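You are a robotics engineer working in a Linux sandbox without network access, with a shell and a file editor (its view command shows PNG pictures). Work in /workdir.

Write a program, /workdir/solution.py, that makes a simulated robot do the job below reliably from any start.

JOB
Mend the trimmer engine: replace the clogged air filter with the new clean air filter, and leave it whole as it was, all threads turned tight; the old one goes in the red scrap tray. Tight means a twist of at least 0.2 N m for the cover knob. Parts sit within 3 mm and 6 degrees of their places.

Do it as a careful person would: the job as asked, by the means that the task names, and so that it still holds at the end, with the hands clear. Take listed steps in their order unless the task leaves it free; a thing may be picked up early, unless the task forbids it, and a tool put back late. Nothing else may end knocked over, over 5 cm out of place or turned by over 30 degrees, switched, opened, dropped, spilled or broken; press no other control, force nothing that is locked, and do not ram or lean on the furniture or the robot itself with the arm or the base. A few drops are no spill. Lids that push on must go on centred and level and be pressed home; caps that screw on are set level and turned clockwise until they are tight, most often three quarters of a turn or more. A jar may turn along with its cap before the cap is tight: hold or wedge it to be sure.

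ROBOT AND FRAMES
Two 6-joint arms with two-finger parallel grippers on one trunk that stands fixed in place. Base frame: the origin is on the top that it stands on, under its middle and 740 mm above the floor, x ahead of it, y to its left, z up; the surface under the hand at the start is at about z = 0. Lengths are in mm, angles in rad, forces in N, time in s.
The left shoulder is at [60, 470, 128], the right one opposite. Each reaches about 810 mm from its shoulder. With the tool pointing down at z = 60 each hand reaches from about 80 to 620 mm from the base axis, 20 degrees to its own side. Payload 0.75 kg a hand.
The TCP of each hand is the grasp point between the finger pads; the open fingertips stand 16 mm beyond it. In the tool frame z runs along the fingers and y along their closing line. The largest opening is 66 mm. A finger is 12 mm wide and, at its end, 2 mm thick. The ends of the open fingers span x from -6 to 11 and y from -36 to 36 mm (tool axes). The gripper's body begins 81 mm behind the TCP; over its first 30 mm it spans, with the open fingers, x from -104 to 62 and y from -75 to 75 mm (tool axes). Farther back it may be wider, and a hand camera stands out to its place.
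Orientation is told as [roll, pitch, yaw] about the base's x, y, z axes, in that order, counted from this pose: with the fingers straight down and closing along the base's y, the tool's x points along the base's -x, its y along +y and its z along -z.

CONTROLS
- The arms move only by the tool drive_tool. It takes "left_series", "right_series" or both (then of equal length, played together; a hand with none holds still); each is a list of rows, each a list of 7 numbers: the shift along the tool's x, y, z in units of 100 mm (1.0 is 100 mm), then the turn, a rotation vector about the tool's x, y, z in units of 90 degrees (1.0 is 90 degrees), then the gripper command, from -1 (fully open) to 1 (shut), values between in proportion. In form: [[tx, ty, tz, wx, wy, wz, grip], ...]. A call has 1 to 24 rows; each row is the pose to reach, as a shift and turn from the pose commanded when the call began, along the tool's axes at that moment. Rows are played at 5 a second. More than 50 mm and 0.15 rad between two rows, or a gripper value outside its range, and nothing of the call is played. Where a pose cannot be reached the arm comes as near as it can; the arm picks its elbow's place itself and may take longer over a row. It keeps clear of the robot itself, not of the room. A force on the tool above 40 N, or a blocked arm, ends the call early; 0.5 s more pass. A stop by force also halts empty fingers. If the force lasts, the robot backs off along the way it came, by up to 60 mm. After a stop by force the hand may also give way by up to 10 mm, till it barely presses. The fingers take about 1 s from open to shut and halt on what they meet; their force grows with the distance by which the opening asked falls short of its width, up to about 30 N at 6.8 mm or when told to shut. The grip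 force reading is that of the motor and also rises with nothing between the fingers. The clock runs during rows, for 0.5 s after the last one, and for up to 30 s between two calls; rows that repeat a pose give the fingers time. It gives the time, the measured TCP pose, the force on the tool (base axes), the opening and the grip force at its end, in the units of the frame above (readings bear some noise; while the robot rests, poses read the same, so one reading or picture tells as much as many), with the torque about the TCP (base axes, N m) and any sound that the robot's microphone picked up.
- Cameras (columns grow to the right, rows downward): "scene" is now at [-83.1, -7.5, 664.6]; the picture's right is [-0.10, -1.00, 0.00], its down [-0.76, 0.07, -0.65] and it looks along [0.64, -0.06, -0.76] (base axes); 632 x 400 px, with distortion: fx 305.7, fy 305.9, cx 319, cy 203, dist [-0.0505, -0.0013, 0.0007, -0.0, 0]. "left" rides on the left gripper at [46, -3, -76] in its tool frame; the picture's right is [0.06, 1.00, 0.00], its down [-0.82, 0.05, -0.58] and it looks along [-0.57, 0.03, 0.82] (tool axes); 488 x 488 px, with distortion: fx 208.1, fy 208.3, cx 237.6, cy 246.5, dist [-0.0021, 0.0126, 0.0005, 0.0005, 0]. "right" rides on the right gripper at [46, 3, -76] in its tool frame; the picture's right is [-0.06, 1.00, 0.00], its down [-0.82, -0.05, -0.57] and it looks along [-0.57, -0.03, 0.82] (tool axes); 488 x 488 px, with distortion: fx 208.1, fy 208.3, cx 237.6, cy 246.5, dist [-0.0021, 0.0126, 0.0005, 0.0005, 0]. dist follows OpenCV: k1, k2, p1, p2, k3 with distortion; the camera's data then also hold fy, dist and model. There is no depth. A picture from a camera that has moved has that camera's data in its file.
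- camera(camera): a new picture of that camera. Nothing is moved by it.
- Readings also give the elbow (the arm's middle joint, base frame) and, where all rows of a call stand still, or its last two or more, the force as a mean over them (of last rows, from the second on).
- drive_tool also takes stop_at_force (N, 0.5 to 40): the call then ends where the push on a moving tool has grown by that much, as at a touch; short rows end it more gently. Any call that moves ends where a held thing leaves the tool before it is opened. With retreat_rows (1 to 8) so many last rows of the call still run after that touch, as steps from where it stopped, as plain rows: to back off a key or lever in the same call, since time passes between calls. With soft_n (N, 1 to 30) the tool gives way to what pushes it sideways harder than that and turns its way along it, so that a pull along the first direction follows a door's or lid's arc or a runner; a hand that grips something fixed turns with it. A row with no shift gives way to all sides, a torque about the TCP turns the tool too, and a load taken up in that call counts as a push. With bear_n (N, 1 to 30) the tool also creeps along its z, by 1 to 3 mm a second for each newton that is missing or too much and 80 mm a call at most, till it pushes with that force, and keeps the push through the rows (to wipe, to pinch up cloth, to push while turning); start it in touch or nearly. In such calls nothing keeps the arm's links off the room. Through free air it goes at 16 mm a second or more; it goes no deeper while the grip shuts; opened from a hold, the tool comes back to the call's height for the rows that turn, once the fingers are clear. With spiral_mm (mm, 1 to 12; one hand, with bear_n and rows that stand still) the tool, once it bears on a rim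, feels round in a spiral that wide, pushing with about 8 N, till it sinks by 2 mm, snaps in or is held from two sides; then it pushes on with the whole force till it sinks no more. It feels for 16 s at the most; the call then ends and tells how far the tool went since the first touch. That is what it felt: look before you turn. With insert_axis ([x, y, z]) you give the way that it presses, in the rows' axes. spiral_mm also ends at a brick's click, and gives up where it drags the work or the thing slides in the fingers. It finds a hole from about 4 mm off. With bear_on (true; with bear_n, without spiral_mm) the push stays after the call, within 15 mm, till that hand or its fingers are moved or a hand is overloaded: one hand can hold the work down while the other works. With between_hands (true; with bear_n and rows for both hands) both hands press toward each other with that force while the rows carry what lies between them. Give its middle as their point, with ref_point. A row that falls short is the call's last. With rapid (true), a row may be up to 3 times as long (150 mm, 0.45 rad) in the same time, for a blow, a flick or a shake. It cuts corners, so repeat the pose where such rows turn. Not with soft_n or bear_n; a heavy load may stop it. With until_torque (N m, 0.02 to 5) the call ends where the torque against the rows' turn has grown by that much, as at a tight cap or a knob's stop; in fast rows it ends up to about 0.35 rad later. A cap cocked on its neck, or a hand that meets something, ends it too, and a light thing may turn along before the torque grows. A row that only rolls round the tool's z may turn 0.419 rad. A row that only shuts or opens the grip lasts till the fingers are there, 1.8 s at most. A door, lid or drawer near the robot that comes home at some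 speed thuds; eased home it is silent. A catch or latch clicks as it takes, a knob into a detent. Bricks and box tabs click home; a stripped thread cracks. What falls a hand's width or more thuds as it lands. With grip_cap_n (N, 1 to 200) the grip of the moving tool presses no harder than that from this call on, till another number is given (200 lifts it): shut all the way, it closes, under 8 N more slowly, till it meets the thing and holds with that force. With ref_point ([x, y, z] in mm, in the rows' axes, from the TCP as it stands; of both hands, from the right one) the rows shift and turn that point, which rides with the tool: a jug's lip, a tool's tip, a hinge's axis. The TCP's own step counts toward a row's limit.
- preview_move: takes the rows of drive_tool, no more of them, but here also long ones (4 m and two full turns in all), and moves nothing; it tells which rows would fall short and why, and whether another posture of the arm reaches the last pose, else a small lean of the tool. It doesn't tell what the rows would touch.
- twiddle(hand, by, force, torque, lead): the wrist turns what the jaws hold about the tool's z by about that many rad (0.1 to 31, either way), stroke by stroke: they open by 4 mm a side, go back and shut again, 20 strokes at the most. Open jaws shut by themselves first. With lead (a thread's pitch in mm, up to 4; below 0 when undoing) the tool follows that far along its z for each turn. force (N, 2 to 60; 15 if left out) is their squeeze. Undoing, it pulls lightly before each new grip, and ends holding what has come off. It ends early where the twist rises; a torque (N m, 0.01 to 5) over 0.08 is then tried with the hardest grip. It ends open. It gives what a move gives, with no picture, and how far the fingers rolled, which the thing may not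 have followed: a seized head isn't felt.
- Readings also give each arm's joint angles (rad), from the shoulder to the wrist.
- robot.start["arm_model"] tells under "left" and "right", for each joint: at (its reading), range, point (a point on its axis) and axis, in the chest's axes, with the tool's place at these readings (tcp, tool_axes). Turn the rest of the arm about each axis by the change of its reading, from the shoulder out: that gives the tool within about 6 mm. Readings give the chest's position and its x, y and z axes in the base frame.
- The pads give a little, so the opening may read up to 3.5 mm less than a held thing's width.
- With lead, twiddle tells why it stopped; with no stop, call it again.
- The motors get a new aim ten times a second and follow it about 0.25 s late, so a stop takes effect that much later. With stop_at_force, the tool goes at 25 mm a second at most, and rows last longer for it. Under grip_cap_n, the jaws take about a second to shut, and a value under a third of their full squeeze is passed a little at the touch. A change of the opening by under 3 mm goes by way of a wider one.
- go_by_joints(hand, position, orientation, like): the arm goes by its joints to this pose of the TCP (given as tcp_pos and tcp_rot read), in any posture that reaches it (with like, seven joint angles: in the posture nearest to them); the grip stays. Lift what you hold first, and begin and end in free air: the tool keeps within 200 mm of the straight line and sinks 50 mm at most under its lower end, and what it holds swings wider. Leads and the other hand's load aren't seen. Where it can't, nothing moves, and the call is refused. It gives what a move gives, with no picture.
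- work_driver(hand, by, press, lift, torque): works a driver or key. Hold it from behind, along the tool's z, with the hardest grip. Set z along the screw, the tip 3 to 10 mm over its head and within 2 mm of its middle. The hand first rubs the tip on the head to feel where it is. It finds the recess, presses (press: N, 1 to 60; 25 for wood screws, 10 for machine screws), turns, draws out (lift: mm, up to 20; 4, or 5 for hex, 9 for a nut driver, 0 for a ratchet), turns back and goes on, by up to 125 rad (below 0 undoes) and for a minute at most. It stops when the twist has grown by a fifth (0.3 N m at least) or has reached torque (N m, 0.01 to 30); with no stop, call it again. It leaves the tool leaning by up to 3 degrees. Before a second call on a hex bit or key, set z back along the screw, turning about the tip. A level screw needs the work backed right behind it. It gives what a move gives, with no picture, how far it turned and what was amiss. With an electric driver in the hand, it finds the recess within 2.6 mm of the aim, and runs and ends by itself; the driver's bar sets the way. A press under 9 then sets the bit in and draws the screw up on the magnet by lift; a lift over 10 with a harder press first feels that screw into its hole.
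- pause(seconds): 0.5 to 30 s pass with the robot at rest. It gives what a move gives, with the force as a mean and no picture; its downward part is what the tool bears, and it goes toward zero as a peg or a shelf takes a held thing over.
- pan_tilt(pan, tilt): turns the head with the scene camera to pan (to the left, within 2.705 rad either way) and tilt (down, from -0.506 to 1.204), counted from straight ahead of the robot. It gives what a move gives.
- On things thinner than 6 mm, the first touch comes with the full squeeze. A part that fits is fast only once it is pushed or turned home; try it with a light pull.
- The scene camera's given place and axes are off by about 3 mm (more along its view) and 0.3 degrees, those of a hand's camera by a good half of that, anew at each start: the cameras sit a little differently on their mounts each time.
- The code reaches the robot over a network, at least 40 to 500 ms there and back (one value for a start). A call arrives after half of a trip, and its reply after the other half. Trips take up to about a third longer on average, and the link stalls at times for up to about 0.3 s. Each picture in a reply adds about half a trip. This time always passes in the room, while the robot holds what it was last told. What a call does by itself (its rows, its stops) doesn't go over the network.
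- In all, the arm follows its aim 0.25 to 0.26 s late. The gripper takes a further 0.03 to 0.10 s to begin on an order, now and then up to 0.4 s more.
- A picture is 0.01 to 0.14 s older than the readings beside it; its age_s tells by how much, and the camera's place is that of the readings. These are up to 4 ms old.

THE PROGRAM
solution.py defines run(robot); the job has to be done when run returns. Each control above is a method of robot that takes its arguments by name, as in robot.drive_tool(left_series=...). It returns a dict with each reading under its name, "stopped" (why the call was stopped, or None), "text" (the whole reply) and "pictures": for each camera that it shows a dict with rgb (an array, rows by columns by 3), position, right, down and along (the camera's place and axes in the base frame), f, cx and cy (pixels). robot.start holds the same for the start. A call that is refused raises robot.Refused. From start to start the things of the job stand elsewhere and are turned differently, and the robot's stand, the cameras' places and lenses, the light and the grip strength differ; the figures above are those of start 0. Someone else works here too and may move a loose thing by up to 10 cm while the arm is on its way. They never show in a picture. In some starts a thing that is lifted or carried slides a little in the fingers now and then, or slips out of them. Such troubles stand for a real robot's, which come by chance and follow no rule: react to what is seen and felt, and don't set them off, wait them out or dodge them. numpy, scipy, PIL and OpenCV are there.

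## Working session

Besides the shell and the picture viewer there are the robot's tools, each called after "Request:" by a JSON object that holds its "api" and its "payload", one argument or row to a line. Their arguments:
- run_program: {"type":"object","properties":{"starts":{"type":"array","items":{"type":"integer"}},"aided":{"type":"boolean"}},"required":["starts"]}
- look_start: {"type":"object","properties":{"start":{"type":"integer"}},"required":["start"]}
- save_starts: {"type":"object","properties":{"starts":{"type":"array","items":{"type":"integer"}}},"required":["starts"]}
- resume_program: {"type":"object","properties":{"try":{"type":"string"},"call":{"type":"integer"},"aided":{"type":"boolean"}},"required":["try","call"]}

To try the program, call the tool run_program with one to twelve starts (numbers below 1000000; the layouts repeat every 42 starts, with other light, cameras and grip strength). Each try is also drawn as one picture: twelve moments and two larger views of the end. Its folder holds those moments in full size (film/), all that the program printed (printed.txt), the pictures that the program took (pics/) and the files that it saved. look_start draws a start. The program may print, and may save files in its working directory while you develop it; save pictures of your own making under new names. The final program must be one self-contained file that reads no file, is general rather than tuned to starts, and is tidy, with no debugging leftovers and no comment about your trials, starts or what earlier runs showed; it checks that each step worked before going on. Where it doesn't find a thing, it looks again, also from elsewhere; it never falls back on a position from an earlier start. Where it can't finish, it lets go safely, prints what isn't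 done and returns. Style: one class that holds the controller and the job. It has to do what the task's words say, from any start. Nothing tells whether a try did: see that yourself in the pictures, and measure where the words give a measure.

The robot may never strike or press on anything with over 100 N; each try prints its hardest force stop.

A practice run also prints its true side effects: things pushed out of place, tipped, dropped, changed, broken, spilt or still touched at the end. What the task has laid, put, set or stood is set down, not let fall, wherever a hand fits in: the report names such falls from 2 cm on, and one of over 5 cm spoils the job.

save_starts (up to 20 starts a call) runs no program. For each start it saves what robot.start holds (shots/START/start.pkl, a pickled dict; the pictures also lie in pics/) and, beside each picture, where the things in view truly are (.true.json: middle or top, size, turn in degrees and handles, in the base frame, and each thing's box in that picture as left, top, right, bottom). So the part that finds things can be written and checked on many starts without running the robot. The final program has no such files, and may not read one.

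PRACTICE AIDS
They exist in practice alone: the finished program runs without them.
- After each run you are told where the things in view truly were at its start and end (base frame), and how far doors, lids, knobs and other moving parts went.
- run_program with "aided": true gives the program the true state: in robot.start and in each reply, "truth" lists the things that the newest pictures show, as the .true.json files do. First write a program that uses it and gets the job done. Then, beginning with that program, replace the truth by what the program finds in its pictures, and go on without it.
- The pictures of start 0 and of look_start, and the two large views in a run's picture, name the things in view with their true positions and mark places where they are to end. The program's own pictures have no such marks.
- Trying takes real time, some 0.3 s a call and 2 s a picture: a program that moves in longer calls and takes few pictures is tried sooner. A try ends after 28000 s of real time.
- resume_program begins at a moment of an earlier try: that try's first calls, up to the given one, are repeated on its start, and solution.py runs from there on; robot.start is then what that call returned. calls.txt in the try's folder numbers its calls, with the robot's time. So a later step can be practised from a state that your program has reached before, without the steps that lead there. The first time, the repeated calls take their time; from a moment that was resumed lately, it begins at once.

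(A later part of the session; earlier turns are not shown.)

```bash
cd /workdir && grep -n "STEP" runs/017_start6/printed.txt && awk '/STEP 5/,0' runs/017_start6/printed.txt | cut -c1-190 | grep -v "^    p" | head -230
```

```text
1:STEP 0 at n=0
12:STEP 1 at n=10
87:STEP 2 at n=74
104:STEP 2 at n=84
147:STEP 3 at n=105
187:STEP 4 at n=129
221:STEP 4 at n=150
241:STEP 5 at n=159
285:STEP 6 at n=182
353:STEP 7 at n=217
415:STEP 7 at n=247
466:STEP 7 at n=272
515:STEP 8 at n=297
STEP 5 at n=159
[plan new] n=159 t=291
   -> ['left', ([0.0, 0.0, 2.0], 0, [0.0, 0.0]), ([252.0, 23.0, 161.0], 84, [0.0, 0.0]), True] 0.0s
[reach_for left new] n=159 t=291
    d160 t295 r to [ 260. -423.  310.] err [-3.3  0.8  1.4] [-0.  -0.2 -0.1] F [0.5, 1.4, -4.5] w 62.3 n 12 
    d161 t298 l to [391. 321. 102.] err [-1.7  1.6 -1.4] [-0.3  0.6  0.2] F [-5.9, 3.7, 0.3] w 66.1 n 10 
      = T new [386.0, 321.0, 15.0] -95.0 0 est [390.2 321.5  14.5]
    d163 t300 l to [390. 322.  53.] err [-0.4 -1.5 -0.8] [ 0.4 -0.  -0.2] F [1.1, 0.0, 2.9] w 63.2 n 3 
      = T new [386.0, 321.0, 15.0] -95.0 0 est [390.5 321.1  14.7]
    d165 t303 l to [391. 321.  27.] err [-0.7 -0.9  0.1] [-0.1  0.2  0.2] F [-1.3, 0.9, 3.1] w 63.2 n 5 
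[lift_off left new] n=166 t=305
    d167 t307 l to [390. 320.  62.] err [ 0.1  0.4 -4.4] [-0.2  0.4  0.2] F [1.5, -0.1, -5.8] w 44.2 n 7 
      = inhand [-0.1  0.3  1.2] [-0.3 -0. ] T new [386.0, 321.0, 47.0] -95.0 0 est [390.4 320.8  45.3]
[thread_on new] n=168 t=307
    d170 t314 l to [252.  23. 233.] err [-0.1 -1.6 -7.9] [-1.4 -0.5  0. ] F [7.7, -16.1, 4.6] w 44.2 n 21 
      = new [ 2.  -1.7 62.1] [-0.5 -1.5] yaw 179.9 inhand [-0.2  0.2  1.2] [-0.2  0.1] TE [241.0, -30.0] -97.0 T new [247.0, 21.0, 211.0] -97.0 2 est [251.   21.6 211.7]
    d172 t316 l to [253.  23. 219.] err [-1.9 -0.3 -0.3] [-0.  -0.   0.2] F [6.8, -15.7, 5.1] w 44.2 n 1 
      = new [ 0.5 -1.4 54.3] [2.4 0.2] yaw 179.6 inhand [-0.6  0.2  3.7] [-2.6  0.3] TE [241.0, -30.0] -97.0 T new [247.0, 22.0, 203.0] -97.0 2 est [250.7  23.  204. ]
    d174 t318 l to [252.  23. 220.] err [-0.7  0.2 -1.6] [ 0.2  0.  -0. ] F [7.1, -15.6, 4.6] w 44.2 n 1 
      = new [-0.2 -0.5 54.4] [-0.1  0.1] yaw -179.9 inhand [-0.6  0.2  3.8] [-2.5  0.3] TE [241.0, -30.0] -97.0 T new [249.0, 23.0, 203.0] -96.0 0 est [252.1  23.7 204. ]
    d176 t322 l to [252.  23. 205.] err [-0.4 -0.4 -0.7] [-0.3  0.1 -0.4] F [6.0, -12.9, 4.4] w 44.2 n 9 
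      = new [ 0.4 -0.4 40.4] [ 0.1 -0.3] yaw -179.6 inhand [-0.6  0.2  3.7] [-2.5  0.3] TE [241.0, -30.0] -97.0 T new [249.0, 22.0, 189.0] -96.0 0 est [252.1  23.2 190. ]
    d178 t328 l to [252.  23. 159.] err [-0.3  0.6  5.8] [ 0.7 -0.4 -0. ] F [5.7, -12.2, 6.5] w 44.2 n 19 
      = new [-0.6 -0.2  0.7] [-0.1  0.5] yaw -179.8 inhand [-0.6  0.2  3.6] [-2.9  0.1] TE [241.0, -30.0] -97.0 T new [249.0, 23.0, 149.0] -96.0 1 est [252.3  23.9 150.4]
    d181 t332 l to [251.  24. 196.] err [0.2 0.9 0.5] [-0.   0.1 -0.3] F [-2.9, 7.9, -5.0] w 62.4 n 4 
      = new [-0.6 -0.2  0.3] [0.2 0.1] yaw 179.9 TE [241.0, -30.0] -97.0 T new [249.0, 23.0, 149.0] -97.0 0 est [252.4  23.9 149.9]
STEP 6 at n=182
[plan cover] n=182 t=332
   -> ['left', ([0.0, 0.0, -11.0], 0, [0.0, 0.0]), ([253.0, 23.0, 177.0], -97, [0.0, 0.0]), True] 0.1s
[reach_for left cover] n=182 t=332
    d184 t340 l to [231. 250. 102.] err [1.3 0.3 2.4] [-0.7 -0.7  0.4] F [0.1, -0.5, 3.0] w 66.0 n 22 
      = TE [241.0, -30.0] -97.0 T cover [226.0, 249.0, 19.0] -180.0 0 est [230.5 250.5  19.6]
    d186 t342 l to [230. 251.  54.] err [-0.2 -1.2 -1.1] [ 0.1 -0.5  0. ] F [0.7, -0.8, 3.3] w 66.0 n 3 
      = TE [241.0, -30.0] -97.0 T cover [226.0, 249.0, 19.0] -180.0 0 est [230.2 250.3  19.7]
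    d188 t345 l to [230. 250.  28.] err [ 1.  -1.6 -0.4] [-0.2 -0.7 -0.4] F [1.4, 0.0, 4.2] w 66.0 n 5 
    d189 t346 l to [230. 250.  28.] err [-0.4  1.3 -1.6] [ 0.2  0.3 -0.1] F [-3.7, 5.0, 0.1] w 66.0 n 1 
      = TE [241.0, -30.0] -97.0 T cover [226.0, 249.0, 19.0] -180.0 0 est [230.  250.2  19.6]
    d191 t348 l to [230. 250.  28.] err [-1.3 -1.3 -0.2] [-0.2  0.1 -0.1] F [2.2, -0.6, -4.3] w 66.0 n 1 
      = TE [241.0, -30.0] -97.0 T cover [226.0, 249.0, 19.0] -180.0 0 est [229.8 250.2  19.6]
    d193 t350 l to [230. 250.  28.] err [ 0.  -1.3  0.6] [-0.2 -0.   0.4] F [2.1, -3.3, -4.6] w 66.0 n 1 
      = TE [241.0, -30.0] -97.0 T cover [226.0, 249.0, 19.0] -180.0 0 est [229.7 250.2  19.5]
[lift_off left cover] n=195 t=352
    d196 t355 l to [230. 249.  64.] err [ 0.   1.5 -3.1] [ 0.1  0.2 -0. ] F [0.8, 0.0, -6.3] w 59.4 n 8 
      = inhand [ 0.9  0.6 -9.8] [-0.6  0.6] TE [241.0, -30.0] -97.0 T cover [226.0, 250.0, 52.0] 180.0 0 est [230.5 251.5  51.9]
[thread_on cover] n=197 t=355
    d199 t362 l to [254.  23. 238.] err [ 0.9 -2.  -7.9] [-1.1  0.6 -0.2] F [7.7, -17.7, 6.0] w 59.4 n 23 
      = cover [ 2.2  0.2 63.3] [-0.8  1.1] yaw -0.2 inhand [ 0.8  0.5 -9.9] [-0.8  0.7] TE [241.0, -30.0] -97.0 T cover [249.0, 21.0, 220.0] -97.0 1 est [252.9  21.4 220.9]
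    d201 t364 l to [254.  23. 224.] err [ 0.6  0.  -0.9] [ 0.  -0.3 -0.1] F [7.2, -16.1, 4.7] w 59.4 n 2 
      = cover [-0.1  0.9 55.9] [0.5 0.1] yaw 0.1 inhand [ 0.6  0.5 -9.8] [-0.6  0.6] TE [241.0, -30.0] -97.0 T cover [250.0, 22.0, 213.0] -97.0 0 est [254.   23.4 213.5]
    d203 t368 l to [254.  23. 198.] err [ 0.8  0.1 -0.8] [-0.1 -0.1 -0.2] F [6.6, -14.8, 3.8] w 59.4 n 7 
      = cover [-0.2  0.8 30.3] [0.  0.1] yaw 0.2 inhand [ 0.8  0.5 -9.9] [-0.6  0.7] TE [241.0, -30.0] -97.0 T cover [250.0, 22.0, 187.0] -96.0 0 est [253.7  23.6 187.8]
    d205 t370 l to [254.  23. 196.] err [-0.1  0.8 -0.1] [ 0.2 -0.1 -0. ] F [6.7, -15.8, 3.6] w 59.4 n 1 
      = cover [-0.8 -0.1 28.9] [ 0.  -0.2] yaw 0.0 inhand [ 0.7  0.5 -9.9] [-0.7  0.7] TE [241.0, -30.0] -97.0 T cover [250.0, 23.0, 186.0] -97.0 0 est [252.9  24.3 186.4]
    d207 t372 l to [254.  23. 195.] err [0.2 2.1 1.1] [-0.1 -0.2 -0. ] F [0.1, 0.1, -0.8] w 59.4 n 1 
      = cover [-2.1  0.  29.2] [0.2 0.1] yaw 0.0 inhand [ 0.8  0.5 -9.9] [-0.8  0.7] TE [241.0, -30.0] -97.0 T cover [250.0, 24.0, 186.0] -97.0 0 est [253.2  25.6 186.8]
    d209 t373 l to [254.  23. 194.] err [ 0.  -0.5  2.7] [ 0.6 -0.4 -0. ] F [-3.4, 8.1, -3.4] w 59.4 n 1 
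      = cover [ 0.4  0.1 29.8] [ 0.4 -0.6] yaw 0.0 inhand [ 0.8  0.5 -9.9] [-0.8  0.7] TE [241.0, -30.0] -97.0 T cover [250.0, 21.0, 186.0] -97.0 1 est [253.   22.8 187.4]
    d211 t377 l to [254.  23. 183.] err [-0.2 -0.8 -3.3] [ 0.3  0.  -0. ] F [1.3, -1.5, 1.4] w 59.4 n 10 
      = cover [ 0.7 -0.  12.7] [-0.  -0.2] yaw 0.0 inhand [  0.8   0.5 -10. ] [-0.7  0.6] TE [241.0, -30.0] -97.0 T cover [250.0, 21.0, 169.0] -96.0 0 est [252.6  22.8 170.3]
    ! 213 ["stopped in row 7 (left hand): the force on the tool changed by as much as was asked; the commanded pose now lies on the row's line"]
    d213 t380 l to [254.  23. 162.] err [-0.6  0.6  6.9] [-0.3  0.1  0.1] F [-4.4, 11.3, -4.5] w 59.4 n 8 STOP
      = cover [-0.4 -0.4  1.7] [-0.2  0.4] yaw 0.0 inhand [ 0.7  0.4 -9.9] [-0.8  0.5] TE [241.0, -30.0] -97.0 T cover [249.0, 23.0, 158.0] -97.0 0 est [252.2  24.2 159.3]
    d216 t385 l to [253.  24. 212.] err [ 1.5 -1.7 -1.6] [-0.4  0.1 -0.3] F [-5.0, 12.5, -6.9] w 65.7 n 5 
      = cover [-0.6  0.4  0.2] [-0.1  0.2] yaw 0.1 TE [241.0, -30.0] -97.0 T cover [249.0, 23.0, 157.0] -97.0 0 est [253.1  24.4 157.8]
STEP 7 at n=217
[start_knob ] n=217 t=385
[stroke ] n=217 t=385
   -> ['left', 0.0, np.float64(-3.65362403996233), np.float64(1.6463759600376702)] 0.0s
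[plan knob] n=217 t=385
   -> ['left', ([0.0, 0.0, 1.0], 0, [0.0, 0.0]), ([253.0, 24.0, 197.0], -164, [0.0, 0.0]), True] 0.2s
[reach_for left knob] n=217 t=385
    d218 t391 l to [391. 191.  93.] err [ 0.4  0.8 -0.9] [ 0.3  0.5 -0.3] F [1.4, -0.7, 3.1] w 65.7 n 18 
      = T knob [388.0, 193.0, 10.0] 35.0 0 est [390.9 192.4   6.7]
    d220 t393 l to [391. 192.  44.] err [-0.4 -0.3 -2.5] [0.1 0.2 0.3] F [0.7, -0.8, 4.1] w 50.6 n 3 
      = T knob [388.0, 193.0, 10.0] 35.0 0 est [390.8 192.2   7.2]
    d222 t396 l to [391. 192.  18.] err [-0.7  1.  -2.4] [-0.3  0.4 -0.1] F [2.2, 0.7, 3.5] w 50.6 n 5 
    d223 t397 l to [391. 192.  18.] err [-0.3 -0.7 -1.8] [0.1 0.1 0. ] F [-0.9, 1.1, -2.7] w 50.6 n 1 
      = T knob [388.0, 193.0, 10.0] 35.0 0 est [390.5 192.4   7.5]
    d225 t399 l to [391. 192.  19.] err [-0.1  0.7 -2.2] [ 0.   0.5 -0.2] F [6.3, -5.0, -2.4] w 50.6 n 1 
      = T knob [388.0, 193.0, 10.0] 35.0 0 est [390.4 192.4   7.7]
    d227 t401 l to [390. 192.  19.] err [-0.1  1.1 -2.3] [-0.1  0.5 -0.1] F [7.8, -6.2, -3.2] w 50.6 n 1 
      = T knob [388.0, 193.0, 10.0] 35.0 0 est [390.5 192.4   7.7]
[lift_off left knob] n=229 t=404
    d230 t406 l to [391. 193.  52.] err [-0.3 -0.9  0.7] [-0.1 -0.1 -0.3] F [1.1, -0.8, -6.3] w 31.3 n 8 
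      = inhand [-2.4  0.4 -0.6] [ 1. -1.] T knob [390.0, 191.0, 46.0] 31.0 0 est [392.6 190.9  43.5]
[thread_on knob] n=231 t=406
    d233 t415 l to [253.  21. 229.] err [-0.9 -0.8 -3. ] [ 0.4 -0.9 -0. ] F [7.1, -15.8, 5.5] w 30.8 n 28 
      = knob [ 0.8 -0.9 30.4] [ 0.3 -1.6] yaw 95.2 inhand [-2.2  0.3 -0.5] [0.5 0.2] TE [241.0, -30.0] -97.0 T knob [249.0, 22.0, 217.0] 156.0 2 est [251.9  22.6 216.9]
    d235 t417 l to [253.  21. 215.] err [-0.3 -1.5  0.3] [ 0.4  0.4 -0.2] F [6.9, -15.0, 5.5] w 30.8 n 2 
      = knob [ 1.6  0.  19.5] [-0.8 -0.5] yaw 92.8 inhand [-2.4  0.4 -0.4] [0.1 0.3] TE [241.0, -30.0] -97.0 T knob [249.0, 20.0, 206.0] 154.0 1 est [252.4  21.5 206. ]
    d237 t419 l to [253.  21. 214.] err [-0.2 -0.5  2.8] [0.5 0.6 0.2] F [-3.5, 8.2, -4.4] w 30.8 n 1 
      = knob [ 0.5 -0.1 20.8] [-0.9 -0.5] yaw 92.3 inhand [-2.4  0.4 -0.5] [-0.2  0.4] TE [241.0, -30.0] -97.0 T knob [249.0, 21.0, 207.0] 153.0 1 est [252.4  22.6 207.3]
    d239 t421 l to [253.  21. 212.] err [0.5 0.2 2.7] [ 0.1  0.3 -0.1] F [-4.0, 7.3, -3.6] w 30.8 n 2 
      = knob [-0.3  0.5 18.7] [-0.5 -0.1] yaw 92.6 inhand [-2.4  0.4 -0.5] [-0.4  0.5] TE [241.0, -30.0] -97.0 T knob [250.0, 22.0, 205.0] 154.0 1 est [252.9  23.5 205.2]
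    ! 241 ["stopped in row 6 (left hand): the force on the tool changed by as much as was asked; the commanded pose now lies on the row's line"]
    d241 t424 l to [253.  21. 197.] err [0.1 0.1 8.3] [ 0.2  0.1 -0.2] F [2.3, -3.9, -0.4] w 30.8 n 8 STOP
      = knob [-0.3  0.3  9.3] [-0.2 -0.3] yaw 92.7 inhand [-2.4  0.4 -0.5] [-0.5  0.5] TE [241.0, -30.0] -97.0 T knob [250.0, 22.0, 195.0] 154.0 0 est [252.6  23.5 195.8]
    s243 t429 spin -5.30 F [-3.4, 5.0, -4.9] M [-0.15, -0.16, 0.02] w 30.7 j6 -2.667 
    d244 t430 l to [254.  23. 208.] err [-0.3  0.7  0.9] [ 0.  -0.   0.3] F [-4.5, 9.1, -4.8] w 30.7 n 2 
    d245 t431 l to [254.  23. 211.] err [-0.7  0.8  1.9] [0.  0.1 0.4] F [-5.4, 11.6, -5.2] w 30.7 n 2 
    d246 t433 l to [253.  23. 223.] err [0.5 0.2 0.8] [-0.1  0.  -0.1] F [-5.8, 12.2, -6.3] w 30.7 n 2 
Trouble at 'start the knob on its thread': the knob's thread hasn't caught
[recover ] n=246 t=433
    d247 t434 l to [253.  24. 264.] err [-0.1  0.2  0. ] [-0.  -0.  -0.5] F [-6.8, 14.0, -8.1] w 30.7 n 4 
STEP 7 at n=247
[start_knob ] n=247 t=434
[stroke ] n=247 t=434
   -> ['left', 0.0, np.float64(-3.6553618817845153), np.float64(1.644638118215485)] 0.0s
[plan knob] n=247 t=434
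   -> ['left', ([0.0, -2.0, -1.0], 176, [-0.01, 0.01]), ([252.0, 23.0, 196.0], -164, [0.0, 0.0]), True] 0.0s
[thread_on knob] n=247 t=434
    d250 t446 l to [252.  21. 229.] err [ 0.7 -0.5 -4.1] [-0.2 -0.7 -0.1] F [7.5, -16.4, 4.7] w 30.7 n 46 
      = knob [ 0.9  0.9 28.9] [0.5 0.4] yaw 95.2 inhand [-2.2  0.4 -0.5] [-0.7  0.4] TE [241.0, -30.0] -97.0 T knob [250.0, 21.0, 215.0] 156.0 1 est [252.8  22.6 215.3]
    d252 t449 l to [252.  21. 215.] err [ 1.5  0.1 -0.2] [ 0.2  0.  -0.3] F [8.2, -15.3, 5.9] w 30.7 n 2 
      = knob [-0.4  1.4 18.8] [-0.2 -0.1] yaw 95.3 inhand [-2.2  0.4 -0.5] [-0.9  0.3] TE [241.0, -30.0] -97.0 T knob [251.0, 22.0, 205.0] 156.0 0 est [253.5  23.6 205.3]
    d254 t451 l to [252.  21. 214.] err [ 0.3  0.8 -0.8] [ 0.2 -0.2 -0.2] F [3.5, -5.9, 2.8] w 30.7 n 1 
      = knob [-0.9  0.2 17.3] [ 0.1 -0.2] yaw 95.3 inhand [-2.2  0.4 -0.5] [-1.   0.3] TE [241.0, -30.0] -97.0 T knob [249.0, 23.0, 203.0] 156.0 0 est [252.4  24.3 203.7]
    d256 t453 l to [252.  21. 212.] err [0.1 0.9 1. ] [ 0.2 -0.1 -0.2] F [-1.6, 4.5, -0.7] w 30.7 n 1 
      = knob [-1. -0. 17.] [ 0.  -0.2] yaw 95.3 inhand [-2.2  0.4 -0.5] [-1.   0.3] TE [241.0, -30.0] -97.0 T knob [249.0, 23.0, 203.0] 156.0 0 est [252.2  24.4 203.5]
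    d258 t454 l to [252.  21. 211.] err [-0.7 -0.9 -0.6] [-0.1  0.4  0.4] F [2.2, -4.8, 3.1] w 30.7 n 1 
      = knob [ 1.  -0.6 14.4] [-0.4  0.1] yaw 94.8 inhand [-2.2  0.4 -0.5] [-1.1  0.4] TE [241.0, -30.0] -97.0 T knob [248.0, 21.0, 200.0] 156.0 0 est [251.4  22.5 200.8]
    d260 t457 l to [252.  21. 210.] err [-0.3  0.6  1.3] [-0.1  0.   0.2] F [-5.1, 12.4, -5.9] w 30.7 n 1 
      = knob [-0.6 -0.2 15.3] [-0.1  0.1] yaw 95.0 inhand [-2.2  0.4 -0.5] [-1.1  0.4] TE [241.0, -30.0] -97.0 T knob [250.0, 23.0, 201.0] 156.0 0 est [251.8  24.  201.7]
    d262 t458 l to [252.  21. 209.] err [ 1.2  0.1 -0.4] [ 0.1  0.2 -0.3] F [1.3, -2.0, 2.9] w 30.7 n 1 
      = knob [-0.3  1.2 13.1] [-0.2 -0.1] yaw 95.5 inhand [-2.3  0.4 -0.5] [-1.2  0.4] TE [241.0, -30.0] -97.0 T knob [250.0, 22.0, 199.0] 157.0 0 est [253.1  23.6 199.5]
    d264 t461 l to [252.  21. 209.] err [ 0.6 -0.  -0.3] [ 0.  -0.3 -0.2] F [-5.9, 12.9, -5.2] w 30.7 n 1 
      = knob [-0.   0.6 12.7] [ 0.3 -0.1] yaw 95.3 inhand [-2.2  0.4 -0.6] [-1.2  0.4] TE [241.0, -30.0] -97.0 T knob [250.0, 22.0, 199.0] 156.0 1 est [252.5  23.4 199.2]
    ! 266 ["stopped in row 3 (left hand): the force on the tool changed by as much as was asked; the commanded pose now lies on the row's line"]
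    d266 t463 l to [252.  21. 197.] err [0.2 0.2 5.2] [-0.2 -0.7  0.1] F [-3.7, 8.4, -4.8] w 30.8 n 5 STOP
      = knob [-0.5  0.1  6.1] [0.4 0.1] yaw 95.1 inhand [-2.4  0.4 -0.4] [-1.6  0.5] TE [241.0, -30.0] -97.0 T knob [249.0, 23.0, 192.0] 156.0 0 est [252.   23.9 192.5]
    s268 t468 spin -5.30 F [0.2, 0.2, -2.1] M [0.03, -0.07, 0.02] w 30.7 j6 -2.627 
    d269 t469 l to [254.  21. 207.] err [-0.5  0.   2.5] [0.  0.1 0.2] F [-4.7, 11.0, -4.7] w 30.7 n 2 
    d270 t470 l to [254.  21. 211.] err [-0.5  0.2  2.9] [-0.1  0.2 -0.1] F [-6.6, 12.5, -5.7] w 30.7 n 1 
    d271 t471 l to [253.  22. 224.] err [-0.   0.4  1.4] [ 0.1 -0.  -0.1] F [-5.8, 13.0, -5.9] w 30.7 n 1 
Trouble at 'start the knob on its thread': the knob's thread hasn't caught
[recover ] n=271 t=471
    d272 t473 l to [253.  22. 265.] err [ 0.3 -0.1  1.3] [-0.2  0.2  0.2] F [-6.7, 13.6, -7.7] w 30.7 n 4 
STEP 7 at n=272
[start_knob ] n=272 t=473
[stroke ] n=272 t=473
   -> ['left', 0.0, np.float64(-3.654460441392677), np.float64(1.6455395586073234)] 0.0s
[plan knob] n=272 t=473
   -> ['left', ([0.0, -2.0, -0.0], 127, [-0.01, 0.03]), ([252.0, 23.0, 196.0], -164, [0.0, 0.0]), True] 0.0s
[thread_on knob] n=272 t=473
    d275 t485 l to [252.  21. 229.] err [-0.4 -1.3 -3.6] [-0.2 -0.4  0.1] F [6.3, -16.5, 5.9] w 30.7 n 46 
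      = knob [ 1.2 -0.5 29.5] [0.2 0.1] yaw 94.9 inhand [-2.4  0.4 -0.4] [-1.8  0.7] TE [241.0, -30.0] -97.0 T knob [249.0, 21.0, 215.0] 156.0 0 est [251.5  22.1 216. ]
    d277 t488 l to [252.  21. 215.] err [-0.4 -0.7  0. ] [0.  0.1 0.1] F [6.9, -16.7, 5.6] w 30.7 n 2 
      = knob [ 0.7  0.1 19.1] [-0.3 -0.1] yaw 95.2 inhand [-2.4  0.4 -0.4] [-2.   0.7] TE [241.0, -30.0] -97.0 T knob [250.0, 21.0, 205.0] 156.0 0 est [251.9  22.3 205.6]
    d279 t490 l to [252.  21. 214.] err [1.3 1.6 0.9] [ 0.3 -0.2 -0.3] F [6.2, -14.9, 4.1] w 30.7 n 1 
      = knob [-1.9  0.9 18.9] [ 0.1 -0.1] yaw 95.7 inhand [-2.4  0.4 -0.5] [-2.   0.6] TE [241.0, -30.0] -97.0 T knob [250.0, 24.0, 205.0] 157.0 1 est [253.1  24.8 205.3]
    d281 t492 l to [252.  21. 212.] err [0.9 0.7 1. ] [ 0.1  0.2 -0.3] F [2.3, -5.0, 3.8] w 30.7 n 1 
      = knob [-0.7  0.8 17. ] [-0.3 -0.1] yaw 95.3 inhand [-2.4  0.4 -0.5] [-2.1  0.5] TE [241.0, -30.0] -97.0 T knob [250.0, 22.0, 203.0] 156.0 0 est [252.8  23.7 203.4]
    d283 t494 l to [252.  21. 211.] err [0.7 1.1 2.7] [ 0.  -0.1  0.3] F [-5.0, 12.1, -5.7] w 30.7 n 1 
      = knob [-1.1  0.7 17.7] [-0.  -0.1] yaw 94.9 inhand [-2.4  0.4 -0.5] [-2.2  0.6] TE [241.0, -30.0] -97.0 T knob [250.0, 23.0, 204.0] 156.0 0 est [252.7  24.2 204.2]
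    d285 t496 l to [252.  21. 210.] err [-0.7 -1.2 -1.1] [0.2 0.1 0.2] F [2.9, -6.0, 4.7] w 30.7 n 1 
      = knob [ 1.3 -0.5 12.9] [-0.1 -0.2] yaw 95.0 inhand [-2.4  0.4 -0.5] [-2.3  0.6] TE [241.0, -30.0] -97.0 T knob [249.0, 21.0, 199.0] 156.0 0 est [251.3  21.9 199.3]
    d287 t498 l to [252.  21. 209.] err [-1.3 -0.4  0.4] [-0.2  0.1  0. ] F [-5.6, 11.3, -6.2] w 30.7 n 1 
      = knob [ 0.5 -1.3 14.1] [-0.1  0.2] yaw 95.2 inhand [-2.5  0.4 -0.5] [-2.3  0.7] TE [241.0, -30.0] -97.0 T knob [248.0, 22.0, 201.0] 156.0 1 est [250.5  22.7 200.5]
    d289 t500 l to [252.  21. 209.] err [-0.3 -1.   1. ] [0.  0.2 0. ] F [-1.0, 1.7, 1.4] w 30.7 n 1 
      = knob [ 0.9 -0.1 14. ] [-0.2 -0. ] yaw 95.2 inhand [-2.4  0.4 -0.5] [-2.3  0.7] TE [241.0, -30.0] -97.0 T knob [250.0, 21.0, 200.0] 156.0 0 est [251.6  22.1 200.5]
    d291 t502 l to [252.  21. 209.] err [ 1.4 -0.4 -0.3] [0.4 0.1 0.2] F [5.0, -11.4, 4.8] w 30.7 n 1 
      = knob [ 0.3  1.5 12.6] [-0.1 -0.4] yaw 95.0 inhand [-2.4  0.5 -0.5] [-2.4  0.7] TE [241.0, -30.0] -97.0 T knob [251.0, 22.0, 198.0] 156.0 1 est [253.2  22.7 199.1]
    d293 t505 l to [252.  21. 197.] err [0.5 0.3 5.5] [ 0.4  0.5 -0. ] F [6.5, -11.7, 9.2] w 30.8 n 5 
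      = knob [-0.4  0.3  6.4] [-0.6 -0.2] yaw 95.2 inhand [-2.6  0.4 -0.5] [-2.4  0.6] TE [241.0, -30.0] -97.0 T knob [249.0, 22.0, 192.0] 156.0 0 est [252.2  23.5 192.9]
    s295 t510 spin -5.30 F [2.1, -4.1, -0.7] M [0.27, 0.03, 0.06] w 30.8 j6 -2.615 
    d296 t511 l to [254.  22. 204.] err [-0.  -0.  -3.4] [ 0.1 -0.2  0.1] F [-4.9, 9.9, -12.1] w 30.8 n 2 
STEP 8 at n=297
[stroke ] n=297 t=512
   -> ['left', 0.0, np.float64(-3.6491126979717903), np.float64(1.65088730202821)] 0.0s
    s298 t516 spin 5.30 F [-2.7, 7.1, -2.8] M [-0.12, 0.04, -0.01] w 49.3 j6 2.67 
      = knob [-0.3  0.2  5.3] [-0.1 -0.1] yaw -5.2 TE [241.0, -30.0] -97.0 T knob [249.0, 22.0, 191.0] -147.0 0 est [251.8  23.3 191.8]
    d300 t518 l to [252.  23. 203.] err [ 0.6 -1.3 -0.5] [ 0.1  0.3 -0.1] F [2.8, -6.0, -1.0] w 49.3 n 1 
    s302 t524 spin -5.30 F [5.0, -9.1, -0.3] M [0.17, 0.08, 0.07] w 32.0 j6 -2.609 
    s304 t529 spin 5.30 F [2.8, -6.7, 0.7] M [0.23, 0.06, -0.02] w 50.0 j6 2.669 
      = knob [-0.3  0.3  4.3] [ 0.4 -0.1] yaw 5.4 TE [241.0, -30.0] -97.0 T knob [249.0, 22.0, 190.0] -91.0 0 est [252.3  23.3 190.7]
    d306 t531 l to [252.  23. 202.] err [-0.4 -0.6  1.7] [ 0.2  0.2 -0.4] F [1.8, -3.8, 3.3] w 50.0 n 1 
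    s308 t537 spin -5.30 F [1.3, -3.6, 3.3] M [-0.01, 0.1, 0.04] w 32.8 j6 -2.615 
    s310 t543 spin 5.30 F [1.3, -3.1, 2.2] M [0.12, 0.09, -0.03] w 50.0 j6 2.677 
      = knob [-0.4  0.1  3.4] [0.9 0.2] yaw 5.8 TE [241.0, -30.0] -97.0 T knob [249.0, 22.0, 189.0] -34.0 0 est [251.9  23.4 189.8]
    d312 t545 l to [252.  23. 201.] err [-0.5  0.3  1. ] [-0.2  0.1 -0.1] F [-5.3, 9.3, -4.1] w 50.0 n 1 
    s314 t552 spin -5.30 F [-2.2, 3.1, -0.1] M [-0.09, -0.03, 0.02] w 30.9 j6 -2.628 
    s316 t557 spin 5.30 F [-0.7, 1.5, -0.7] M [-0.13, -0.04, 0.01] w 49.4 j6 2.663 
      = knob [-0.5  0.3  2.4] [0.1 0.2] yaw 2.8 TE [241.0, -30.0] -97.0 T knob [249.0, 22.0, 189.0] 30.0 0 est [252.2  23.4 188.9]
    d318 t559 l to [252.  23. 200.] err [ 0.8 -1.2  1.6] [ 0.   0.3 -0.3] F [4.5, -10.3, 2.3] w 49.4 n 1 
    s320 t565 spin -5.30 F [2.9, -5.9, 0.7] M [0.05, 0.17, 0.06] w 31.2 j6 -2.613 
    s322 t570 spin 5.30 F [-0.2, 1.5, -2.8] M [-0.13, -0.11, 0.02] w 50.4 j6 2.67 
      = knob [-0.5  0.2  1.6] [-0.   0.2] yaw 1.1 TE [241.0, -30.0] -97.0 T knob [249.0, 22.0, 188.0] 85.0 0 est [252.2  23.5 188.1]
    s325 t576 spin -5.30 F [-0.2, 3.6, -3.6] M [-0.19, -0.01, 0.05] w 32.9 j6 -2.616 
    s327 t581 spin 5.30 F [1.0, -1.5, -1.5] M [-0.23, -0.05, 0.01] w 50.0 j6 2.669 
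      = knob [-0.5  0.2  0.4] [0.2 0.3] yaw 3.4 TE [241.0, -30.0] -97.0 T knob [249.0, 22.0, 187.0] 143.0 0 est [252.2  23.2 186.9]
    d329 t583 l to [252.  23. 198.] err [-1.2  1.   1.4] [ 0.2  0.  -0.2] F [1.0, -3.0, 3.5] w 50.0 n 1 
    s331 t591 spin -5.30 F [-1.3, 4.0, 0.7] M [-0.3, -0.15, 0.05] w 30.7 j6 -2.613 
    s333 t596 spin 5.30 F [1.9, -4.6, 3.8] M [0.14, 0.1, 0.01] w 49.8 j6 2.665 
      = knob [-0.6  0.1 -0.5] [0.2 0.6] yaw 3.4 TE [241.0, -30.0] -97.0 T knob [249.0, 22.0, 186.0] -149.0 0 est [251.8  23.5 186. ]
    ! 336 ['stopped in row 7 (left hand): the torque grew by the amount asked; the commanded pose is now the measured one']
    s336 t601 spin -5.30 F [2.7, -5.3, 3.9] M [0.26, 0.15, -0.22] w 30.7 j6 1.559 STOP
      = knob [-0.5  0.6 -0.4] [0.4 0.5] yaw -2.4 TE [241.0, -30.0] -97.0 T knob [249.0, 22.0, 186.0] 137.0 0 est [252.8  23.5 186. ]
    s338 t603 spin -0.05 F [-0.5, -0.7, -1.7] M [0.0, -0.08, 0.22] w 30.8 j6 1.564 
    s339 t604 spin -0.05 F [1.6, -2.7, 2.6] M [0.27, -0.01, 0.35] w 30.8 j6 1.529 
    s340 t605 spin -0.05 F [-1.7, -0.6, 1.4] M [-0.05, 0.07, 0.38] w 30.8 j6 1.484 
      = knob [-0.5  0.7 -0.9] [0.4 0.5] yaw -4.6 TE [241.0, -30.0] -97.0 T knob [249.0, 22.0, 186.0] 135.0 0 est [253.   23.5 185.6]
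    s342 t607 spin -0.05 F [-1.3, -0.8, 3.9] M [-0.02, -0.08, 0.4] w 30.9 j6 1.433 
    s343 t608 spin -0.05 F [-1.4, 2.3, -1.2] M [-0.11, -0.13, 0.4] w 31.1 j6 1.384 
    s344 t609 spin -0.05 F [-1.2, 0.2, 1.6] M [-0.16, -0.03, 0.38] w 31.7 j6 1.33 
      = knob [-0.4  0.5 -0.6] [0.  0.5] yaw -6.6 TE [241.0, -30.0] -97.0 T knob [249.0, 22.0, 186.0] 133.0 0 est [253.   23.4 185.9]
    s346 t612 spin -0.05 F [1.5, -8.0, 8.7] M [0.14, 0.05, 0.37] w 31.5 j6 1.281 
    s347 t613 spin -0.05 F [-0.4, -3.3, 7.4] M [-0.14, -0.05, 0.1] w 31.5 j6 1.213 
    s348 t614 spin -0.05 F [-4.0, 3.7, -1.1] M [-0.21, -0.12, 0.46] w 31.0 j6 1.196 
      = knob [-0.3  0.5 -0.6] [0.1 0.1] yaw -8.1 TE [241.0, -30.0] -97.0 T knob [249.0, 22.0, 186.0] 132.0 0 est [253.   23.2 185.9]
    s350 t616 spin -0.05 F [-1.0, -4.8, 5.8] M [-0.14, -0.02, 0.56] w 31.0 j6 1.148 
    s351 t617 spin -0.05 F [-4.4, 3.5, 1.2] M [-0.2, 0.0, 0.59] w 31.0 j6 1.103 
    s352 t618 spin -0.05 F [-3.3, 4.2, 1.6] M [-0.19, 0.01, 0.31] w 31.2 j6 1.031 
      = knob [-0.1  0.8 -0.3] [-0.2  0.3] yaw -12.5 TE [242.0, -30.0] -97.0 T knob [250.0, 22.0, 186.0] 126.0 0 est [253.4  23.  186.2]
    s354 t620 spin -0.05 F [-1.4, 1.5, 6.7] M [-0.15, -0.05, 0.25] w 29.8 j6 0.969 
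    s355 t621 spin -0.05 F [-6.8, 11.0, -0.1] M [-0.23, -0.05, 0.26] w 29.5 j6 0.92 
    s356 t622 spin -0.05 F [-7.7, 15.0, -2.6] M [-0.22, -0.04, 0.26] w 29.2 j6 0.869 
      = knob [-0.7  2.6  0.2] [0.1 1.1] yaw -14.3 TE [244.0, -29.0] -98.0 T knob [253.0, 23.0, 186.0] 125.0 0 est [255.5  23.6 186.7]
    s358 t624 spin -0.05 F [-9.3, 19.6, -7.2] M [-0.25, 0.06, 0.31] w 28.9 j6 0.822 
    s359 t626 spin -0.05 F [-2.6, 6.7, 3.2] M [0.06, 0.07, 0.33] w 29.2 j6 0.773 
    s360 t627 spin -0.05 F [-3.2, 7.9, 2.6] M [0.0, 0.09, 0.32] w 29.1 j6 0.733 
    s362 t628 spin -0.05 F [-2.5, 6.2, 5.4] M [0.03, 0.15, 0.4] w 29.1 j6 0.684 
    s363 t630 spin -0.05 F [-0.2, 3.9, 6.5] M [-0.09, 0.11, 0.41] w 28.7 j6 0.632 
    s364 t631 spin -0.05 F [-0.1, 2.8, 6.4] M [0.11, 0.17, 0.49] w 28.1 j6 0.593 
    s366 t633 spin -0.05 F [-7.3, 18.1, -5.6] M [-0.22, -0.08, 0.62] w 28.1 j6 0.56 
    s367 t634 spin -0.05 F [-3.3, 13.9, 2.0] M [0.16, 0.19, 0.09] w 25.1 j6 0.449 
    s368 t636 spin -0.05 F [-6.2, 16.7, -1.2] M [-0.12, -0.11, 0.12] w 23.7 j6 0.405 
    d371 t639 l to [251.  25. 227.] err [-0.2 -2.   0.3] [ 0.5 -0.4  0.8] F [-6.3, 12.1, -6.2] w 49.6 n 3 
    d373 t645 l to [260. 423. 310.] err [ 0.8  1.4 -4. ] [1.5 0.4 0.7] F [5.4, -1.0, 3.3] w 49.6 n 19 
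END t 644.9 calls 373 offsets [ 22.  10.   2. -41. -34.  13.] [-0.7 -0.5  2.2] [ -5.   4.   2. -19.  -1.  29.] [-0.2  0.2 -0. ]
```

```bash
cd /workdir && cat sl.py sl2.py; python3 sl2.py | head -60; grep -n "old" runs/014_start0/printed.txt | cut -c1-200 | tail -22
```

```text
from ov import *
def tool_of(r,s): return pose(Rotation.from_euler('xyz',r[s+'_tcp_rot']).as_matrix(),r[s+'_tcp_pos'])@DOWN
def rows_of(run,start):
    st=pickle.load(open(f'shots/{start}/start.pkl','rb')); out=[]
    ch={s:chain_of(st['arm_model'][s],st['chest position']) for s in('left','right')}
    cmd={s:tool_of(st,s) for s in ch}; ok={s:True for s in ch}
    q=lambda r,s: solve(ch[s],tool_of(r,s),np.array(r[s+'_joint angles'])[JOINTS])
    last={s:q(st,s) for s in ch}; lastc=dict(last)
    for n,c,a,r in load(run)['log']:
        if c!='drive_tool': continue
        s='left' if 'left_series' in a else 'right'; rows=np.array(a[s+'_series']); qq=q(r,s)
        P=[cmd[s]@nudge(np.r_[w[:3]*100,w[3:6]*np.pi/2]) for w in rows]
        cmd[s]=P[-1]
        if r['stopped']:
            cmd[s]=tool_of(r,s); ok[s]='now the measured' in r['stopped']
        qc=solve(ch[s],cmd[s],qq); T,tw=forward(ch[s],qq); p=T[:3,3]; F=np.array(r[s+'_wrist_force']); M=np.array(r[s+'_moment'])
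        tau=(tw[:3].T@F+tw[3:].T@np.cross(p,F))/1000+tw[3:].T@M
        qp=solve(ch[s],P[-2],qc) if len(P)>1 else lastc[s]
        out.append(dict(run=run,n=n,s=s,ok=ok[s],stopped=bool(r['stopped']),slack=qc-qq,tau=tau,q=qq,dq=qq-last[s],vel=qc-qp,p=p,w=r[s+'_width'],rows=len(rows),err=p-cmd[s][:3,3],F=F))
        last[s]=qq; lastc[s]=qc
    return out
if __name__=='__main__':
    D=sum([rows_of(r,s) for r,s in(('013_start0',0),('014_start0',0),('014_start6',6),('016_start6',6),('017_start6',6))],[])
    pickle.dump(D,open('sl.pkl','wb'))
    for run in('014_start0','017_start6'):
      for s in('left','right'):
        E=[d for d in D if d['ok'] and not d['stopped'] and d['s']==s and d['run']==run]; S=np.array([d['slack'] for d in E])*1000; T=np.array([d['tau'] for d in E]); print(run,s,len(E))
        for j in range(6):
            k,b=np.polyfit(T[:,j],S[:,j],1); print('  j',j,'mrad/Nm %.2f b %.1f res %.2f'%(k,b,np.std(S[:,j]-k*T[:,j]-b)),'slack pct',np.percentile(S[:,j],[2,15,50,85,98]))
import pickle,numpy as np,cv2,sys
D=pickle.load(open('sl.pkl','rb'))
im=np.full((900,1500,3),255,np.uint8); runs=sorted({d['run'] for d in D}); first={r:min([d['n'] for d in D if d['run']==r and d['stopped']]+[999]) for r in runs}
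for d in D:
    if d['stopped']: continue
    exact=d['n']<first[d['run']] or d['s']=='right'
    r=np.hypot(d['p'][0]-60,d['p'][1]-(470 if d['s']=='left' else -470))
    for j in range(6):
        if abs(d['dq'][j])>0.015 and d['vel'][j]*d['dq'][j]>0 and abs(d['vel'][j])>0.004:
            x=int(j%3*500+(r-150)*1.0); y=int(j//3*450+225-d['slack'][j]*7000)
            col=(0,0,255) if d['dq'][j]>0 else (255,0,0)
            if 'start0' in d['run']: cv2.circle(im,(x,y),4,col,-1 if exact else 1)
            else: cv2.rectangle(im,(x-4,y-4),(x+4,y+4),col,-1 if exact else 1)
            if d['s']=='right': cv2.circle(im,(x,y),8,(0,150,0),1)
for j in range(6):
    for v in(-20,-10,0,10,20): y=j//3*450+225-7*v; cv2.line(im,(j%3*500,y),(j%3*500+480,y),(0,0,0) if v==0 else (200,200,200)); cv2.putText(im,str(v),(j%3*500,y),0,.4,(0,0,0))
    cv2.putText(im,'j%d'%j,(j%3*500+30,j//3*450+20),0,.7,(0,0,0))
cv2.imwrite('v/a.png',im)
132:[reach_for left old] n=100 t=184
155:[lift_off left old] n=116 t=206
157:    p118 old/left sup 0.78 n 211 strain 4 [ 0.5  1.8 -1.8] [1.6 1.3 1.1]
159:      = old [-0.2  1.5 52.7] [1.5 1.6] yaw 1.2 inhand [-0.4  0.1  7.7] [-10.2  -1.6] TE [259.0, 8.0] -100.0 T old [270.0, 60.0, 203.0] -100.0 0 est [270.7  66.2 201.6]
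160:[set_down old] n=118 t=209
162:    p121 old/left sup 0.67 n 212 strain 0 [ 0.1  0.2 -0.4] [1.  0.1 0.1]
164:      = inhand [-0.5  0.1  8.1] [-9.2 -1.7] T old [114.0, 150.0, 49.0] 178.0 1 est [111. 150.  47.]
170:    p126 old/table sup 0.66 n 234 strain 4 [ 1.5 -2.9  0.2] [-0.8 -0.2 -0.8]
171:      = TE [259.0, 8.0] -100.0 T old [113.0, 146.0, 11.0] 178.0 0 est [109.5 149.   11.1]
172:[plan old] n=126 t=224
174:[reach_for right old] n=126 t=224
178:    p130 old/table sup 0.74 n 238 strain 1 [  0.2 -10.3   1.8] [-1.5 -0.2  1.2]
179:      = T old [113.0, 146.0, 11.0] 178.0 0 est [109.8 150.3  11.1]
182:    p132 old/table sup 0.07 n 234 strain 1 [-0.4 -0.6  0.5] [ 0.4 -0.2  0.1]
186:[search old] n=134 t=245
191:[visit old] n=138 t=258
194:    p140 old/table sup 0.25 n 230 strain 1 [ 6.5 -2.9  0.3] [0.  0.  2.5]
195:[visit old] n=140 t=262
198:    p142 old/table sup 0.76 n 229 strain 1 [-2.4  3.1 -1.7] [-0.   0.1 -0.6]
199:      = TE [259.0, 8.0] -100.0 T old [148.0, 101.0, 11.0] 175.0 0 est [146.4 105.3   9.8]
200:[plan old] n=142 t=267
204:[plan old] n=144 t=271
```

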